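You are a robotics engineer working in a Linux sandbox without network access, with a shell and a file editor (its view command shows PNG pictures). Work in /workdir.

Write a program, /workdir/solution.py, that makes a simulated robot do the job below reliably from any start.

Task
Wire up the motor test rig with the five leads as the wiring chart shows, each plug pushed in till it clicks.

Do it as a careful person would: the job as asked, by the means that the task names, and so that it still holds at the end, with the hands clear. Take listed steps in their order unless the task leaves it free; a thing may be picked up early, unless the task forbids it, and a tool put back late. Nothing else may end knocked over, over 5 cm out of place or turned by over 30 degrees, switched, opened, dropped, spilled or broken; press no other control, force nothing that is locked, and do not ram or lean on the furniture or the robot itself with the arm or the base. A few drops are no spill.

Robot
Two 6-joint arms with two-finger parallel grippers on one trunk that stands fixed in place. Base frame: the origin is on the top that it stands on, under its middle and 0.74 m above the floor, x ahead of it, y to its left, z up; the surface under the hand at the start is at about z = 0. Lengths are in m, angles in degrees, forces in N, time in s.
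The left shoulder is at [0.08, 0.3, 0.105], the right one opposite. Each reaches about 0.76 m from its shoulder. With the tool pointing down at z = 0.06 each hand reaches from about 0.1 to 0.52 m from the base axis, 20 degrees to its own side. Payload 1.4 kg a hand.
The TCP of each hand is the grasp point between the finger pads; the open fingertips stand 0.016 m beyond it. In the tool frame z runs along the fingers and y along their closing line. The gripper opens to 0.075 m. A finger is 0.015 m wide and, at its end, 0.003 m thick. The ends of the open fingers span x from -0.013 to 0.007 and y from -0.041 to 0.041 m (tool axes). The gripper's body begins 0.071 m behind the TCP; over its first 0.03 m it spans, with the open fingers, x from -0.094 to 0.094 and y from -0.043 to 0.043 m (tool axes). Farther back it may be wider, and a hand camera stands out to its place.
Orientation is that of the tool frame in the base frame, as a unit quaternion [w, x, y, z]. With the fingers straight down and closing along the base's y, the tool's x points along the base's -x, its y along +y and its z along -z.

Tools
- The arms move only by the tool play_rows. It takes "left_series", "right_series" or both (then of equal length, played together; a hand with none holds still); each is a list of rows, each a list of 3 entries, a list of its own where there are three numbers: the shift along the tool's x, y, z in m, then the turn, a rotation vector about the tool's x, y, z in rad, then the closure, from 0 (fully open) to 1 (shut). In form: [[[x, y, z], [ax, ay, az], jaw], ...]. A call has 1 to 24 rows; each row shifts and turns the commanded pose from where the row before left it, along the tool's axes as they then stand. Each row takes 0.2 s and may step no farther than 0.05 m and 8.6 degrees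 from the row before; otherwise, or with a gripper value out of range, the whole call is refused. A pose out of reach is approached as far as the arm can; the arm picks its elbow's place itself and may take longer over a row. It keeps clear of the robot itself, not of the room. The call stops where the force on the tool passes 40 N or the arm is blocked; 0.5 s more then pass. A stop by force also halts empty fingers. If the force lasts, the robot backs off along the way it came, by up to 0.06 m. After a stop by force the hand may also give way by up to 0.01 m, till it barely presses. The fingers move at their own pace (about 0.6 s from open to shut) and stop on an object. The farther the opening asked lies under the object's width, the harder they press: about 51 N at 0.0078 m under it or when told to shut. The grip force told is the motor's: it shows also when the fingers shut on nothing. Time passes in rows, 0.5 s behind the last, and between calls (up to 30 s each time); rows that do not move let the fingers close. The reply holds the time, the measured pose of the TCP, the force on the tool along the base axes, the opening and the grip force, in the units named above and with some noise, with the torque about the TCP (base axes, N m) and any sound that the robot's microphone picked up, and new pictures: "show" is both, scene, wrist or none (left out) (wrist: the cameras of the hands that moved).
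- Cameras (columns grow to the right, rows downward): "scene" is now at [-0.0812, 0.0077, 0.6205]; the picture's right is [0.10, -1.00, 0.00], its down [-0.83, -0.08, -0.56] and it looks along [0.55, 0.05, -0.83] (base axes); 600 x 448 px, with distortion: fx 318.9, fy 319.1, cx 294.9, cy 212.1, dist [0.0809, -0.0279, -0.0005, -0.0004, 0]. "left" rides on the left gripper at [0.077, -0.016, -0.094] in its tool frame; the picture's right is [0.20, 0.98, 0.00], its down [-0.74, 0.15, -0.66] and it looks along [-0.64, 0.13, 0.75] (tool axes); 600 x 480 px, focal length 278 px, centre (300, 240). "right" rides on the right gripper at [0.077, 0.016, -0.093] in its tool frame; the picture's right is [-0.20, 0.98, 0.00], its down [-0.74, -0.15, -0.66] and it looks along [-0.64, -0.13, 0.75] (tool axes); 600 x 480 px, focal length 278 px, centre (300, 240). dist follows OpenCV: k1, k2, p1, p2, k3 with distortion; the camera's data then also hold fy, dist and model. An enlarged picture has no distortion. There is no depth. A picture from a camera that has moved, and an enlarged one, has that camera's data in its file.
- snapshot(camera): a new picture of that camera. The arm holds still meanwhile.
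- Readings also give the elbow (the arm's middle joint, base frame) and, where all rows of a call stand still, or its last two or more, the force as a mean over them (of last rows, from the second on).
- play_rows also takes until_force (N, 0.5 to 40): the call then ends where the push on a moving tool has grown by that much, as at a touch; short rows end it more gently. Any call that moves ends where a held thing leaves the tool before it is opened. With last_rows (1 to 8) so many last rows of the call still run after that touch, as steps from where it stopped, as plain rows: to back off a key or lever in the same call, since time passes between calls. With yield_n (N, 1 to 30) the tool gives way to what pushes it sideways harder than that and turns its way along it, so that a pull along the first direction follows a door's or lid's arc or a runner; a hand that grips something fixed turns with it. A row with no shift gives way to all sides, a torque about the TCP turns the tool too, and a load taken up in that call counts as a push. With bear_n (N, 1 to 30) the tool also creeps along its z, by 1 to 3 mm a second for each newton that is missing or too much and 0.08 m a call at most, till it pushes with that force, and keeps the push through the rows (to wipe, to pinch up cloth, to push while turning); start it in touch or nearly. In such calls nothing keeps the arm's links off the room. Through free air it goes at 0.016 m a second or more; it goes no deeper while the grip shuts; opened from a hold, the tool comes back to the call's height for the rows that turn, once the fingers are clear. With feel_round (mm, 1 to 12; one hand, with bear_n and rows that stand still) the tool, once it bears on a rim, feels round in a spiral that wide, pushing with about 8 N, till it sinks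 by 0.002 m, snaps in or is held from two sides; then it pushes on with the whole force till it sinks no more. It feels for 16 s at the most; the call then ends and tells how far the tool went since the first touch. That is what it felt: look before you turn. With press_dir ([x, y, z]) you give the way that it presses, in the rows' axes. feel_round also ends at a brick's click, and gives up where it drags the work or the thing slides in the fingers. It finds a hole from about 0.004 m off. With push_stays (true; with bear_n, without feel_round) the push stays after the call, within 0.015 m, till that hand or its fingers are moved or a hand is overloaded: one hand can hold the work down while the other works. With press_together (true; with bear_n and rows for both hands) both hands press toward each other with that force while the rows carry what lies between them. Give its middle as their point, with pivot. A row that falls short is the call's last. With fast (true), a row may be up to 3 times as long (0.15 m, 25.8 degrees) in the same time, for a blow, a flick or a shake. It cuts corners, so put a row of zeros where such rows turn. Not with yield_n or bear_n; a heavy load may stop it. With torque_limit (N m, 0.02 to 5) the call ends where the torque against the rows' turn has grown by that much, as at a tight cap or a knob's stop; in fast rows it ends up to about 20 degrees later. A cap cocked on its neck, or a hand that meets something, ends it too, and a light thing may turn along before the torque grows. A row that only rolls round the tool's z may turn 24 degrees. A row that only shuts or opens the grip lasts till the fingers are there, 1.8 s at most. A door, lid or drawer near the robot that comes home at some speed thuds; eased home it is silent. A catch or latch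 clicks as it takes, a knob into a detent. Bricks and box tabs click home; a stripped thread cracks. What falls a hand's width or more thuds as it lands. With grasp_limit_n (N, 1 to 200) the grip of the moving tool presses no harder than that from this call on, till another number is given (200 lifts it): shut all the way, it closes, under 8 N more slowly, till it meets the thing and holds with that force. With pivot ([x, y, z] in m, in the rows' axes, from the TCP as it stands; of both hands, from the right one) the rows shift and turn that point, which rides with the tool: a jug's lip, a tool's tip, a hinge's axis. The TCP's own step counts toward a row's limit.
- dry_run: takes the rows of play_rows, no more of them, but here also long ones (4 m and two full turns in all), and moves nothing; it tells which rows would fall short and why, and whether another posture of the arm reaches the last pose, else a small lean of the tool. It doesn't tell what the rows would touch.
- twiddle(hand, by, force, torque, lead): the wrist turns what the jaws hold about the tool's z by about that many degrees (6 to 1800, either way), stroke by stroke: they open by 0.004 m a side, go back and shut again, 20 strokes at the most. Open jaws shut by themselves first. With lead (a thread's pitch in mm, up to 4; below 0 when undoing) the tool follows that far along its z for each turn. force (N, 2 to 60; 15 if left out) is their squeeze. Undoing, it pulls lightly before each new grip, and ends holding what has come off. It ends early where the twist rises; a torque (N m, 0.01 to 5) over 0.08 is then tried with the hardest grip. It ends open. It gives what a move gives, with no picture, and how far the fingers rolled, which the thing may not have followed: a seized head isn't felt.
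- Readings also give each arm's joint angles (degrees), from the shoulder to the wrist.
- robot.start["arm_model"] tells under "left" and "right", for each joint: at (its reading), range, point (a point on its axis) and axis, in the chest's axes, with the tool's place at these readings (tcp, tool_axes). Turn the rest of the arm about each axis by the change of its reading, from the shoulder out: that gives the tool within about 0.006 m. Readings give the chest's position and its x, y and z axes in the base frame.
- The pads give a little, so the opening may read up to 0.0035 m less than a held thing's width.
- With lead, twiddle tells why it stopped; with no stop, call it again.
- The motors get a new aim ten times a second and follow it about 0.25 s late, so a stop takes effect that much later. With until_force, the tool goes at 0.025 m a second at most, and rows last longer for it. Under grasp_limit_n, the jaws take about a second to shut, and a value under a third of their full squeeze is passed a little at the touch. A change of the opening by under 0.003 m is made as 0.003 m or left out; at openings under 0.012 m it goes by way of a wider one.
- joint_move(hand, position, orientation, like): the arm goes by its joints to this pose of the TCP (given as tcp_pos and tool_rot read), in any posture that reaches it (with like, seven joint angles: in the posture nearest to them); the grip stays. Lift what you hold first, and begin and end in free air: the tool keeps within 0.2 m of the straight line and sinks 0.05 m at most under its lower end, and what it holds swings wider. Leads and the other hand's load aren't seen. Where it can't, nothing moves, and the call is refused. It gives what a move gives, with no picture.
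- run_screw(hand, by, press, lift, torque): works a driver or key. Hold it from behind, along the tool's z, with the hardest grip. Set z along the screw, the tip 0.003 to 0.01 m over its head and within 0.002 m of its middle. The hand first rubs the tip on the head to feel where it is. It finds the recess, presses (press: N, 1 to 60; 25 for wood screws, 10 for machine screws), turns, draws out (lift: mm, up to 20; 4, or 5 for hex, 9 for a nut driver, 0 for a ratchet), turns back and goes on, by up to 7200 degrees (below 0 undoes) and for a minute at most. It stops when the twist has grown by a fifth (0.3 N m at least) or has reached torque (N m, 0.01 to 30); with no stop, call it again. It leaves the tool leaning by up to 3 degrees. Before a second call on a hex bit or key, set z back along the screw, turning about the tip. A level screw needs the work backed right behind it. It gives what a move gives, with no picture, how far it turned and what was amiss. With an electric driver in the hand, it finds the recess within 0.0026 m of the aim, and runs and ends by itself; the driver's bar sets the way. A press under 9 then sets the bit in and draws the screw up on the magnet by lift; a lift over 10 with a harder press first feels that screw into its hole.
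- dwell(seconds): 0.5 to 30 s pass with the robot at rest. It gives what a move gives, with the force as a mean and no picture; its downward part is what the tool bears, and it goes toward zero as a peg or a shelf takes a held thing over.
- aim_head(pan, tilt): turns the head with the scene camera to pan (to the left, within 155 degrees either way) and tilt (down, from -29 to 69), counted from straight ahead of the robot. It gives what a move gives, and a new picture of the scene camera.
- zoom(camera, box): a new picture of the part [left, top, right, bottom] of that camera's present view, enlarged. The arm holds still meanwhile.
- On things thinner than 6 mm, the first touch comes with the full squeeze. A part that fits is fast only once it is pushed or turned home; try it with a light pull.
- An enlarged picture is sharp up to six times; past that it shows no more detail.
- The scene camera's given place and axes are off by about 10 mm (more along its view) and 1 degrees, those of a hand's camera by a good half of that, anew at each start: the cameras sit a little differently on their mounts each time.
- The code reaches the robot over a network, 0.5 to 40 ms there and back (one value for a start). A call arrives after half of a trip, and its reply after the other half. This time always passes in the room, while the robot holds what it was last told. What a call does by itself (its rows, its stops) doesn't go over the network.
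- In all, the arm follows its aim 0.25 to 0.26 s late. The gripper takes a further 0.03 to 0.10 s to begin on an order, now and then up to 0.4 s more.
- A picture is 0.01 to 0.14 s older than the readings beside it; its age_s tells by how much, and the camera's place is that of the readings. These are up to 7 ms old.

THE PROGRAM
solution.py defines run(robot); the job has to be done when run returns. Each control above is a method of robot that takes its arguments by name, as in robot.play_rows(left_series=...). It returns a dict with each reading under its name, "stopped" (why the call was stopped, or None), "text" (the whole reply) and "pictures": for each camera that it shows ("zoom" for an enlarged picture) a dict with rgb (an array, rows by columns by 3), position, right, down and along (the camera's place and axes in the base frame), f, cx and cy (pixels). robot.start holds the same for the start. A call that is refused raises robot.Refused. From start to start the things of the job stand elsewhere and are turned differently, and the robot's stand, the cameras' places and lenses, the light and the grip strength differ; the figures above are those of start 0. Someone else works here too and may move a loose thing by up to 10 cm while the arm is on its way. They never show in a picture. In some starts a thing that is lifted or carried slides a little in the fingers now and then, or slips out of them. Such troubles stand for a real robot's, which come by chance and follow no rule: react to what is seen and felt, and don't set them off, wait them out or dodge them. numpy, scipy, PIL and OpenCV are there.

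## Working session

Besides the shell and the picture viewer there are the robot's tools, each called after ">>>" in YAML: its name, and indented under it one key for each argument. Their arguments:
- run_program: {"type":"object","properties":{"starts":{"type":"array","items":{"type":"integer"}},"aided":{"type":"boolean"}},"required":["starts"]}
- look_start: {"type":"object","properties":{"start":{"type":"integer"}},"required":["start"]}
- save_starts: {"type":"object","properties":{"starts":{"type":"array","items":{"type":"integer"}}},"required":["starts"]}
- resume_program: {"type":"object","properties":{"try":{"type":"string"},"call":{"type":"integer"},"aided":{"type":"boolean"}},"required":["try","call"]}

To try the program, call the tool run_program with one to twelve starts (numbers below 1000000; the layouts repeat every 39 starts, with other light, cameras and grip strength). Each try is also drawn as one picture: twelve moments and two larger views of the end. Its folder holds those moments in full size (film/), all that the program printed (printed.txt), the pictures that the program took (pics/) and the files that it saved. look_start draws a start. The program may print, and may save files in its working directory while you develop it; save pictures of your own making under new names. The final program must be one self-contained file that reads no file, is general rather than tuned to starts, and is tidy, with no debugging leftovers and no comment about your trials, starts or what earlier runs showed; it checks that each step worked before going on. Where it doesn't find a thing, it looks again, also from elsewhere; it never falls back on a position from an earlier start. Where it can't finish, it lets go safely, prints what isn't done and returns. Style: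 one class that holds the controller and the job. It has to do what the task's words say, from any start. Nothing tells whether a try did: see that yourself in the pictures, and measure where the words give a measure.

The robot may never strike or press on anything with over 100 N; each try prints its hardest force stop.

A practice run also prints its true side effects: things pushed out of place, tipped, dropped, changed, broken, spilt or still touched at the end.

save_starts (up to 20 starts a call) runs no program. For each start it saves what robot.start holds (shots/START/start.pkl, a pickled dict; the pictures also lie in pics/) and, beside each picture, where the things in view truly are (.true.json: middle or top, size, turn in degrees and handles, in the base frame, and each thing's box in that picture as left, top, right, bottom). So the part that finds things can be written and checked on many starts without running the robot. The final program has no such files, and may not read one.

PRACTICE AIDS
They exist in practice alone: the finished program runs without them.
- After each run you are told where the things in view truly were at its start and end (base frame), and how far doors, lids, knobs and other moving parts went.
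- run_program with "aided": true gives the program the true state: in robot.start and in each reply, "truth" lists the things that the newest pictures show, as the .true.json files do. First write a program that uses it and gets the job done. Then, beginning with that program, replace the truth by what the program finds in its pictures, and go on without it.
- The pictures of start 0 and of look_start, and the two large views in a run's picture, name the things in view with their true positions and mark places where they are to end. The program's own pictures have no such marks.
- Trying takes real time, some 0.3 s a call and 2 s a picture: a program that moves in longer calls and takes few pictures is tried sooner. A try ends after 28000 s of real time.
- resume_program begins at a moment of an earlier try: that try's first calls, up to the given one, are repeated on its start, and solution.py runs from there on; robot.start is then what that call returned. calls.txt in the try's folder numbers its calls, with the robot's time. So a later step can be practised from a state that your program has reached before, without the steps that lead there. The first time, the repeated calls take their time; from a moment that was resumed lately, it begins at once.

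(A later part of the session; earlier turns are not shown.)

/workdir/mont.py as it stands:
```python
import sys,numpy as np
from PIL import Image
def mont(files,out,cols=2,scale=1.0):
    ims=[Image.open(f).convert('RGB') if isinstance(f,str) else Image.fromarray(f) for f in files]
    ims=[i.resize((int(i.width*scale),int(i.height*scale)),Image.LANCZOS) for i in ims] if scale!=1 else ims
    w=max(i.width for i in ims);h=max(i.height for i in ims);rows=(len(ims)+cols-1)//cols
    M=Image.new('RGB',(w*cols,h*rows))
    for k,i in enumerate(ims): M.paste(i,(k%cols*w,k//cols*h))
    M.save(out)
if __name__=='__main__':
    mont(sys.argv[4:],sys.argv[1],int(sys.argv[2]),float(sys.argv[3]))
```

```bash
                    return self.relocate(end, keep_off=course)
        ends = self.ends_of(lead)
        ready = [end for end in ends if len(ends) == 1 or max(
            strain(seat_of(end.socket), end.partner), crossing(seat_of(end.socket), end.partner, end.side)
        ) < 0.012 + 0.025 * lead.hops]
        standing = [end for end in ends if on_edge(end.plug)]
        if standing or not ready:
            end = max(standing or ends, key=lambda end: abs(end.plug[1, 3] - SOCKETS[end.socket][0]))
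            self.relocate(end, hop=not ready)
            lead.hops += 1
            return
        end = min(ready, key=lambda end: crowding(end.plug, colour, cords) + abs(end.plug[1, 3] - SOCKETS[end.socket][0]))
        free = crowding(end.plug, colour, cords) < 0.7 and len(lead.missed) < 2
        arm = self.arm_for(lead, end.plug, end.socket) if free else None
        if arm is None:
            return self.relocate(end)
        self.fetch(arm, end, REAR_GRIP)
        self.plug_in(arm, end.socket)

    def recover(self, arm):
        """Lays down what the hand still holds, and takes the hand out of the way."""
        held = arm.held
        if held and arm.opening > 2 * MM:
            if (inverse(arm.rig) @ arm.tool @ held.pose)[0, 3] > -0.025:
                self.back_out(arm)
            held.end.plug = levelled(inverse(arm.rig) @ arm.tool @ held.pose)
            tool = self.drop_off(arm, held.end, REAR_GRIP, self.places_for(held.end, np.zeros((0, 2)), False))
            if tool is not None:
                self.lay_down(arm, tool)
        if arm.held or arm.tool[2, 3] < 0.1:
            self.let_go(arm)
        self.park(arm)

    def step(self):
        """Surveys the bench and does one step. Tells whether anything was left to try."""
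        self.survey()
        leads = [lead for lead in self.leads if self.open_sockets(lead.colour) and lead.setbacks < 8]
        if not leads:
            return False
        lead = self.choose_lead(leads)
        try:
            self.advance(lead)
            for arm in self.arms:
                self.park(arm)
        except Setback as setback:
            print(setback)
            lead.setbacks += 1
            for arm in self.arms:
                self.recover(arm)
        return True

    def run(self):
        self.prepare()
        for _ in range(40):
            if not self.step():
                break
        if self.open_sockets():
            print("not plugged in:", ", ".join(self.open_sockets()))
E
cat part1.py part2.py > job.py && python3 -c "import job" && python3 - <<'E'
s=open('/workdir/spy.py').read()
s=s.replace("'in grip',show(grip_pose(colour)@inverse(view.tool)@r.pose))","'in grip',show(grip_pose(np.eye(4),colour)@inverse(view.tool)@r.pose))")
s=s.replace("wrap(Wiring,'survey',lambda r,s,c,*a:log('survey',c,[show(p) for p in r]))","""def short(p): return '(%.0f,%.0f,%.0f°%s)'%(p[0,3]*1e3,p[1,3]*1e3,heading(p)/DEG,' EDGE' if on_edge(p) else '')
BGR=dict(yellow=(255,230,0),orange=(255,130,0),white=(255,255,255),blue=(60,120,255),red=(255,0,0))
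def after_survey(r,s):
    log('SURVEY seated',len(s.seated),' '.join(l.colour[0]+''.join(short(p)+'%.1f'%crowding(p,l.colour,s.other_cords(l)) for p in l.plugs) for l in s.leads if l.plugs))
    x,y=np.meshgrid(np.arange(0.07,-0.3,-MM),np.arange(0.38,-0.42,-MM),indexing='ij'); im=np.zeros((*x.shape,3),np.float32)
    for v in (VIEWS[-3],VIEWS[-1],VIEWS[-2]):
        uv=pixels(v,s.rig,np.stack([x,y,0*x+0.004],-1)); ok=in_picture(v,uv); im[ok]=sample(v.rgb,uv)[ok]
    im=((np.clip(im,0,255)/255)**0.75*255).astype(np.uint8); tr=im//4
    P=lambda p:(int((0.38-p[1])*1e3),int((0.07-p[0])*1e3))
    for l in s.leads:
        for p in l.trace:
            u,v=P(p)
            if 0<=v<tr.shape[0] and 0<=u<tr.shape[1]: tr[v,u]=BGR[l.colour]
        for p in l.plugs: a,b=along(p,[-0.026,0.012]); cv2.arrowedLine(tr,P(a),P(b),(0,255,0),1,cv2.LINE_AA,tipLength=.3)
    cv2.putText(im,str(N[0]),(5,20),0,.7,(255,255,255),2); keep('top',im); keep('trace',tr)
wrap(Wiring,'survey',after_survey)
wrap(Wiring,'search',lambda r,s,l:log('SEARCH',l.colour,[short(p) for p in l.plugs]))""")
s=s.replace("""before(Wiring,'fetch',lambda s,arm,plug,colour,grip:log('FETCH',arm.name,colour,show(plug),'grip',eul(grip)))""","""before(Wiring,'fetch',lambda s,arm,end,grip:log('FETCH',arm.name,end.lead.colour,short(end.plug),'grip %.0f %d %.0f'%(grip.heel*1e3,grip.way,grip.tilt/DEG)))
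before(Wiring,'lay_down',lambda s,arm,tool:log('LAY',arm.name,show(tool)))""")
s=s.replace("""before(Wiring,'relocate',lambda s,plug,colour,socket:log('RELOCATE',colour,socket))""","""before(Wiring,'relocate',lambda s,end,**k:log('RELOCATE',end.lead.colour,end.socket,'hop' if k.get('hop') else 'clear' if 'keep_off' in k else ''))""")
s=s.replace("before(Wiring,'wire_next',lambda s:save(s))","before(Wiring,'step',lambda s:save(s))")
s=s.replace("def keep_scene(r,s,*a): keep('scene',r.rgb.astype(np.uint8))","VIEWS=[]\ndef keep_scene(r,s,*a):\n    VIEWS.append(r); os.makedirs('views',exist_ok=True)\n    pickle.dump(dict(rgb=r.rgb.astype(np.uint8),f=r.f,centre=r.centre,camera=r.camera,tool=None,opening=0,held=None,rig=s.rig,arm='scene',white=r.white),open(f'views/{N[0]:04d}.pkl','wb'))")
s=s.replace("v.tool,v.opening,v.held,v.rig,v.arm=d['tool'],d['opening'],d['held'],d['rig'],d['arm']; return v","v.tool,v.opening,v.held,v.rig,v.arm=d['tool'],d['opening'],d['held'],d['rig'],d['arm']\n    if v.tool is None: del v.tool\n    return v")
s=s.replace("lambda r,s,arm,socket:(r and s.track_rig(arm,socket,2,(3,.7),0.008),log('PUSH',socket,r,'F',arm.force))","lambda r,s,arm,socket:log('PUSH',socket,r,'F',arm.force)")
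s=s.replace("_f=open('dev.txt','w')","_f=open('dev.txt','w'); T0=time.time()")
s=s.replace("log('STATE',tag)","log('state',tag,'real %.0f'%(time.time()-T0))")
s=s.replace("'taken','stops so far')","'taken','stops so far','row ','the last pose','another posture','no posture')")
open('/workdir/spy.py','w').write(s)
E
cat > full.py <<'E'
import sys; sys.path.insert(0,'/workdir')
from spy import *
def run(robot):
    w=Wiring(Spy(robot)); w.run(); print('seated',len(w.seated),'calls',N[0],'setbacks',sum(l.setbacks for l in w.leads))
E
cat > solution.py <<'E'
import sys; sys.path.insert(0,'/workdir')
from spy import *
def run(robot):
    w=Wiring(Spy(robot)); w.prepare(); save(w); w.survey()
    l=w.choose_lead(w.leads); log('first',l.colour)
E
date
```

```text
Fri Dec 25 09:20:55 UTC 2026
```

>>> run_program:
  starts: [2,4,19,20,24,28]
  aided: true

```text
start 2: the program ran to its end; ended at 32 s after 29 calls; force stops 0; side effects: none; picture: runs/037_start2/film.png
truly, at the start (base frame, m): yellow lead middle [0.209, 0.3, 0.003]; yellow plug middle [0.306, 0.277, 0.006], turned -118.0 degrees; yellow plug middle [0.282, 0.231, 0.006], turned -118.0 degrees; orange lead middle [0.252, 0.192, 0.003]; orange plug middle [0.348, 0.167, 0.006], turned -119.0 degrees; orange plug middle [0.322, 0.122, 0.006], turned -119.0 degrees; white lead middle [0.193, 0.05, 0.003]; white plug middle [0.293, 0.055, 0.005], turned -102.0 degrees; white plug middle [0.282, 0.005, 0.005], turned -102.0 degrees; blue lead middle [0.254, -0.034, 0.003]; blue plug middle [0.353, -0.056, 0.006], turned -119.0 degrees; blue plug middle [0.328, -0.101, 0.006], turned -119.0 degrees; red lead middle [0.386, -0.227, 0.003]; red plug middle [0.49, -0.241, 0.006],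 turned -123.0 degrees; red plug middle [0.461, -0.284, 0.006], turned -123.0 degrees; scrap tray middle [0.357, -0.42, 0.015], turned -90.0 degrees
truly, at the end (base frame, m): yellow lead middle [0.209, 0.3, 0.003]; yellow plug middle [0.306, 0.277, 0.006], turned -118.0 degrees; yellow plug middle [0.282, 0.231, 0.006], turned -118.0 degrees; orange lead middle [0.252, 0.192, 0.003]; orange plug middle [0.348, 0.167, 0.006], turned -119.0 degrees; orange plug middle [0.322, 0.122, 0.006], turned -119.0 degrees; white lead middle [0.193, 0.05, 0.003]; white plug middle [0.293, 0.055, 0.005], turned -102.0 degrees; white plug middle [0.282, 0.005, 0.005], turned -102.0 degrees; blue lead middle [0.254, -0.034, 0.003]; blue plug middle [0.353, -0.056, 0.006], turned -119.0 degrees; blue plug middle [0.328, -0.101, 0.006], turned -119.0 degrees; red lead middle [0.386, -0.227, 0.003]; red plug middle [0.49, -0.241, 0.006], turned -123.0 degrees; red plug middle [0.461, -0.284, 0.006], turned -123.0 degrees; wheel nut middle [0.347, -0.6, 0.094], turned -90.0 degrees

start 4: the program ran to its end; ended at 33 s after 29 calls; force stops 0; side effects: none; picture: runs/037_start4/film.png
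truly, at the start (base frame, m): yellow lead middle [0.207, 0.261, 0.003]; yellow plug middle [0.285, 0.323, 0.006], turned -67.0 degrees; yellow plug middle [0.306, 0.275, 0.006], turned -67.0 degrees; orange lead middle [0.229, 0.156, 0.003]; orange plug middle [0.328, 0.164, 0.006], turned -100.0 degrees; orange plug middle [0.319, 0.113, 0.006], turned -100.0 degrees; white lead middle [0.261, 0.009, 0.004]; white plug middle [0.336, 0.066, 0.005], turned -72.0 degrees; white plug middle [0.367, 0.016, 0.005], turned -77.0 degrees; blue lead middle [0.266, -0.024, 0.004]; blue plug middle [0.369, -0.055, 0.006], turned -115.0 degrees; blue plug middle [0.331, -0.084, 0.006], turned -113.0 degrees; red lead middle [0.207, -0.157, 0.003]; red plug middle [0.307, -0.158, 0.006], turned -106.0 degrees; red plug middle [0.293, -0.208, 0.006], turned -106.0 degrees; scrap tray middle [0.357, -0.37, 0.015], turned -90.0 degrees
truly, at the end (base frame, m): yellow lead middle [0.207, 0.261, 0.003]; yellow plug middle [0.285, 0.323, 0.006], turned -67.0 degrees; yellow plug middle [0.306, 0.275, 0.006], turned -67.0 degrees; orange lead middle [0.229, 0.156, 0.003]; orange plug middle [0.328, 0.164, 0.006], turned -100.0 degrees; orange plug middle [0.319, 0.113, 0.006], turned -100.0 degrees; white lead middle [0.261, 0.009, 0.004]; white plug middle [0.336, 0.066, 0.005], turned -72.0 degrees; white plug middle [0.367, 0.016, 0.005], turned -77.0 degrees; blue lead middle [0.266, -0.024, 0.004]; blue plug middle [0.369, -0.055, 0.006], turned -115.0 degrees; blue plug middle [0.331, -0.084, 0.006], turned -113.0 degrees; red lead middle [0.207, -0.157, 0.003]; red plug middle [0.307, -0.158, 0.006], turned -106.0 degrees; red plug middle [0.293, -0.208, 0.006], turned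 -106.0 degrees; wheel nut middle [0.347, -0.55, 0.094], turned -90.0 degrees

start 19: the program ran to its end; ended at 32 s after 29 calls; force stops 0; side effects: none; picture: runs/037_start19/film.png
truly, at the start (base frame, m): yellow lead middle [0.191, 0.192, 0.003]; yellow plug middle [0.29, 0.18, 0.006], turned -112.0 degrees; yellow plug middle [0.271, 0.131, 0.006], turned -112.0 degrees; orange lead middle [0.244, 0.064, 0.003]; orange plug middle [0.336, 0.102, 0.006], turned -82.0 degrees; orange plug middle [0.343, 0.051, 0.006], turned -83.0 degrees; white lead middle [0.214, 0.012, 0.004]; white plug middle [0.313, 0.011, 0.005], turned -107.0 degrees; white plug middle [0.299, -0.048, 0.005], turned -114.0 degrees; blue lead middle [0.226, -0.091, 0.003]; blue plug middle [0.326, -0.09, 0.006], turned -104.0 degrees; blue plug middle [0.313, -0.14, 0.006], turned -104.0 degrees; red lead middle [0.236, -0.334, 0.003]; red plug middle [0.307, -0.264, 0.006], turned -60.0 degrees; red plug middle [0.333, -0.309, 0.006], turned -60.0 degrees; scrap tray middle [0.357, -0.47, 0.015], turned -90.0 degrees
truly, at the end (base frame, m): yellow lead middle [0.191, 0.192, 0.003]; yellow plug middle [0.29, 0.18, 0.006], turned -112.0 degrees; yellow plug middle [0.271, 0.131, 0.006], turned -112.0 degrees; orange lead middle [0.244, 0.064, 0.003]; orange plug middle [0.336, 0.102, 0.006], turned -82.0 degrees; orange plug middle [0.343, 0.051, 0.006], turned -83.0 degrees; white lead middle [0.214, 0.012, 0.004]; white plug middle [0.313, 0.011, 0.005], turned -107.0 degrees; white plug middle [0.299, -0.048, 0.005], turned -114.0 degrees; blue lead middle [0.226, -0.091, 0.003]; blue plug middle [0.326, -0.09, 0.006], turned -104.0 degrees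; blue plug middle [0.313, -0.14, 0.006], turned -104.0 degrees; red lead middle [0.236, -0.334, 0.003]; red plug middle [0.307, -0.264, 0.006], turned -60.0 degrees; red plug middle [0.333, -0.309, 0.006], turned -60.0 degrees; scrap tray middle [0.357, -0.47, 0.015], turned -90.0 degrees

start 20: the program ran to its end; ended at 32 s after 29 calls; force stops 0; side effects: none; picture: runs/037_start20/film.png
truly, at the start (base frame, m): yellow lead middle [0.188, 0.093, 0.003]; yellow plug middle [0.282, 0.126, 0.006], turned -86.0 degrees; yellow plug middle [0.286, 0.074, 0.006], turned -86.0 degrees; orange lead middle [0.259, 0.083, 0.004]; orange plug middle [0.358, 0.112, 0.006], turned -97.0 degrees; orange plug middle [0.351, 0.06, 0.006], turned -97.0 degrees; white lead middle [0.215, -0.054, 0.003]; white plug middle [0.315, -0.043, 0.005], turned -99.0 degrees; white plug middle [0.307, -0.094, 0.005], turned -99.0 degrees; blue lead middle [0.248, -0.18, 0.003]; blue plug middle [0.345, -0.157, 0.006], turned -91.0 degrees; blue plug middle [0.344, -0.208, 0.006], turned -91.0 degrees; red lead middle [0.218, -0.305, 0.003]; red plug middle [0.312, -0.269, 0.006], turned -85.0 degrees; red plug middle [0.317, -0.321, 0.006], turned -85.0 degrees; scrap tray middle [0.357, -0.47, 0.015], turned -90.0 degrees
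truly, at the end (base frame, m): yellow lead middle [0.188, 0.093, 0.003]; yellow plug middle [0.282, 0.126, 0.006], turned -86.0 degrees; yellow plug middle [0.286, 0.074, 0.006], turned -86.0 degrees; orange lead middle [0.259, 0.083, 0.004]; orange plug middle [0.358, 0.112, 0.006], turned -97.0 degrees; orange plug middle [0.351, 0.06, 0.006], turned -97.0 degrees; white lead middle [0.215, -0.054, 0.003]; white plug middle [0.315, -0.043, 0.005], turned -99.0 degrees; white plug middle [0.307, -0.094, 0.005], turned -99.0 degrees; blue lead middle [0.248, -0.18, 0.003]; blue plug middle [0.345, -0.157, 0.006], turned -91.0 degrees; blue plug middle [0.344, -0.208, 0.006], turned -91.0 degrees; red lead middle [0.218, -0.305, 0.003]; red plug middle [0.312, -0.269, 0.006], turned -85.0 degrees; red plug middle [0.317, -0.321, 0.006], turned -85.0 degrees; scrap tray middle [0.357, -0.47, 0.015], turned -90.0 degrees

start 24: the program ran to its end; ended at 32 s after 29 calls; force stops 0; side effects: none; picture: runs/037_start24/film.png
truly, at the start (base frame, m): yellow lead middle [0.196, 0.209, 0.003]; yellow plug middle [0.293, 0.23, 0.006], turned -93.0 degrees; yellow plug middle [0.291, 0.178, 0.006], turned -93.0 degrees; orange lead middle [0.27, 0.149, 0.003]; orange plug middle [0.36, 0.193, 0.006], turned -110.0 degrees; orange plug middle [0.342, 0.145, 0.006], turned -110.0 degrees; white lead middle [0.259, -0.006, 0.003]; white plug middle [0.356, 0.015, 0.005], turned -90.0 degrees; white plug middle [0.356, -0.037, 0.005], turned -90.0 degrees; blue lead middle [0.165, -0.057, 0.003]; blue plug middle [0.265, -0.05, 0.006], turned -101.0 degrees; blue plug middle [0.255, -0.101, 0.006], turned -101.0 degrees; red lead middle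 [0.197, -0.17, 0.003]; red plug middle [0.297, -0.17, 0.006], turned -105.0 degrees; red plug middle [0.284, -0.22, 0.006], turned -105.0 degrees; scrap tray middle [0.357, -0.42, 0.015], turned -90.0 degrees
truly, at the end (base frame, m): yellow lead middle [0.196, 0.209, 0.003]; yellow plug middle [0.293, 0.23, 0.006], turned -93.0 degrees; yellow plug middle [0.291, 0.178, 0.006], turned -93.0 degrees; orange lead middle [0.27, 0.149, 0.003]; orange plug middle [0.36, 0.193, 0.006], turned -110.0 degrees; orange plug middle [0.342, 0.145, 0.006], turned -110.0 degrees; white lead middle [0.259, -0.006, 0.003]; white plug middle [0.356, 0.015, 0.005], turned -90.0 degrees; white plug middle [0.356, -0.037, 0.005], turned -90.0 degrees; blue lead middle [0.165, -0.057, 0.003]; blue plug middle [0.265, -0.05, 0.006], turned -101.0 degrees; blue plug middle [0.255, -0.101, 0.006], turned -101.0 degrees; red lead middle [0.197, -0.17, 0.003]; red plug middle [0.297, -0.17, 0.006], turned -105.0 degrees; red plug middle [0.284, -0.22, 0.006], turned -105.0 degrees; wheel nut middle [0.347, -0.6, 0.094], turned -90.0 degrees

start 28: the program ran to its end; ended at 33 s after 29 calls; force stops 0; side effects: none; picture: runs/037_start28/film.png
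truly, at the start (base frame, m): yellow lead middle [0.189, 0.252, 0.003]; yellow plug middle [0.287, 0.233, 0.006], turned -116.0 degrees; yellow plug middle [0.264, 0.187, 0.006], turned -116.0 degrees; orange lead middle [0.235, 0.117, 0.003]; orange plug middle [0.334, 0.128, 0.006], turned -98.0 degrees; orange plug middle [0.327, 0.077, 0.006], turned -98.0 degrees; white lead middle [0.221, -0.008, 0.026]; white plug middle [0.312, 0.033, 0.008], turned 19.0 degrees; white plug middle [0.311, -0.031, 0.01], turned -13.0 degrees; blue lead middle [0.233, -0.062, 0.003]; blue plug middle [0.334, -0.096, 0.006], turned -119.0 degrees; blue plug middle [0.294, -0.135, 0.006], turned -122.0 degrees; red lead middle [0.169, -0.15, 0.003]; red plug middle [0.265, -0.175, 0.006], turned -120.0 degrees; red plug middle [0.239, -0.22, 0.006], turned -120.0 degrees; scrap tray middle [0.357, -0.42, 0.015], turned -90.0 degrees
truly, at the end (base frame, m): yellow lead middle [0.189, 0.252, 0.003]; yellow plug middle [0.287, 0.233, 0.006], turned -116.0 degrees; yellow plug middle [0.264, 0.187, 0.006], turned -116.0 degrees; orange lead middle [0.235, 0.117, 0.003]; orange plug middle [0.334, 0.128, 0.006], turned -98.0 degrees; orange plug middle [0.327, 0.077, 0.006], turned -98.0 degrees; white lead middle [0.221, -0.008, 0.026]; white plug middle [0.312, 0.033, 0.008], turned 19.0 degrees; white plug middle [0.311, -0.031, 0.01], turned -13.0 degrees; blue lead middle [0.233, -0.062, 0.003]; blue plug middle [0.334, -0.096, 0.006], turned -119.0 degrees; blue plug middle [0.294, -0.135, 0.006], turned -122.0 degrees; red lead middle [0.169, -0.15, 0.003]; red plug middle [0.265, -0.175, 0.006], turned -120.0 degrees; red plug middle [0.239, -0.22, 0.006], turned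 -120.0 degrees; wheel nut middle [0.347, -0.6, 0.094], turned -90.0 degrees
```

```bash
cd /workdir; for d in runs/037_*; do echo $d; grep -E "SURVEY|first|state|PRINT|#" $d/dev.txt | cut -c1-330; done
```

```text
runs/037_start19
  26 state  real 42
  29 SURVEY seated 0 w(-70,-12,-17°)0.0(-84,-73,-23°)0.0 b(-58,-113,-13°)0.0(-70,-164,-14°)0.0 o(-71,78,-172°)0.0(-64,28,-172°)0.0 r(-77,-280,31°)1.0(-52,-325,32°)1.0 y(-94,156,-22°)0.0(-113,108,-22°)0.0
  29 first white
runs/037_start2
  26 state  real 38
  29 SURVEY seated 0 w(-90,-17,-12°)0.0(-101,-68,-12°)1.0 b(-32,-131,-29°)0.0(-57,-177,-29°)0.0 o(-37,92,-30°)0.6(-62,47,-29°)0.0 r(83,-302,147°)0.0(55,-345,147°)0.0 y(-78,203,-28°)0.0(-102,157,-28°)1.0
  29 first blue
runs/037_start20
  26 state  real 56
  29 SURVEY seated 0 w(-69,-65,-9°)0.0(-77,-116,-8°)0.0 b(-38,-178,-1°)0.0(-39,-230,-1°)0.0 o(-25,89,-8°)0.0(-32,38,-8°)0.0 r(-71,-290,6°)0.0(-66,-341,6°)0.0 y(-101,106,5°)1.0(-98,53,4°)1.0
  29 first white
runs/037_start24
  26 state  real 50
  29 SURVEY seated 0 w(-27,-57,0°)0.0(-28,-108,0°)0.0 b(-118,-123,-10°)1.0(-128,-174,-10°)0.0 o(-47,128,160°)0.0(-65,79,160°)0.0 r(-109,-237,165°)1.0(-122,-288,165°)1.0 y(-90,159,-1°)0.0(-92,107,-2°)1.0
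  29 first white
runs/037_start28
  26 state  real 39
  29 SURVEY seated 0 w(-71,-36,21° EDGE)0.0(-67,-104,-12° EDGE)0.0 b(-50,-171,-29°)0.0(-90,-211,-32°)0.0 o(-49,56,-8°)0.0(-56,5,-8°)0.0 r(-118,-251,-30°)0.0(-144,-296,-30°)0.0 y(-97,159,-27°)0.0(-120,112,-26°)0.0
  29 first blue
runs/037_start4
  26 state  real 44
  29 SURVEY seated 0 w(-47,-52,18°)0.0(-17,-103,14°)0.0 b(-36,-169,155°)0.0(-52,-208,-22°)0.0 o(-55,42,-10°)0.0(-64,-9,-10°)0.0 r(-76,-281,-15°)0.0(-90,-331,-16°)0.0 y(-99,206,24°)0.0(-78,158,24°)0.0
  29 first orange
```

```bash
cd /workdir && python3 mont.py m.png 2 1 $(for s in 19 24 2 4; do ls runs/037_start$s/dbg/*_top.jpg runs/037_start$s/dbg/*_trace.jpg; done)
```

```text
(no output)
```

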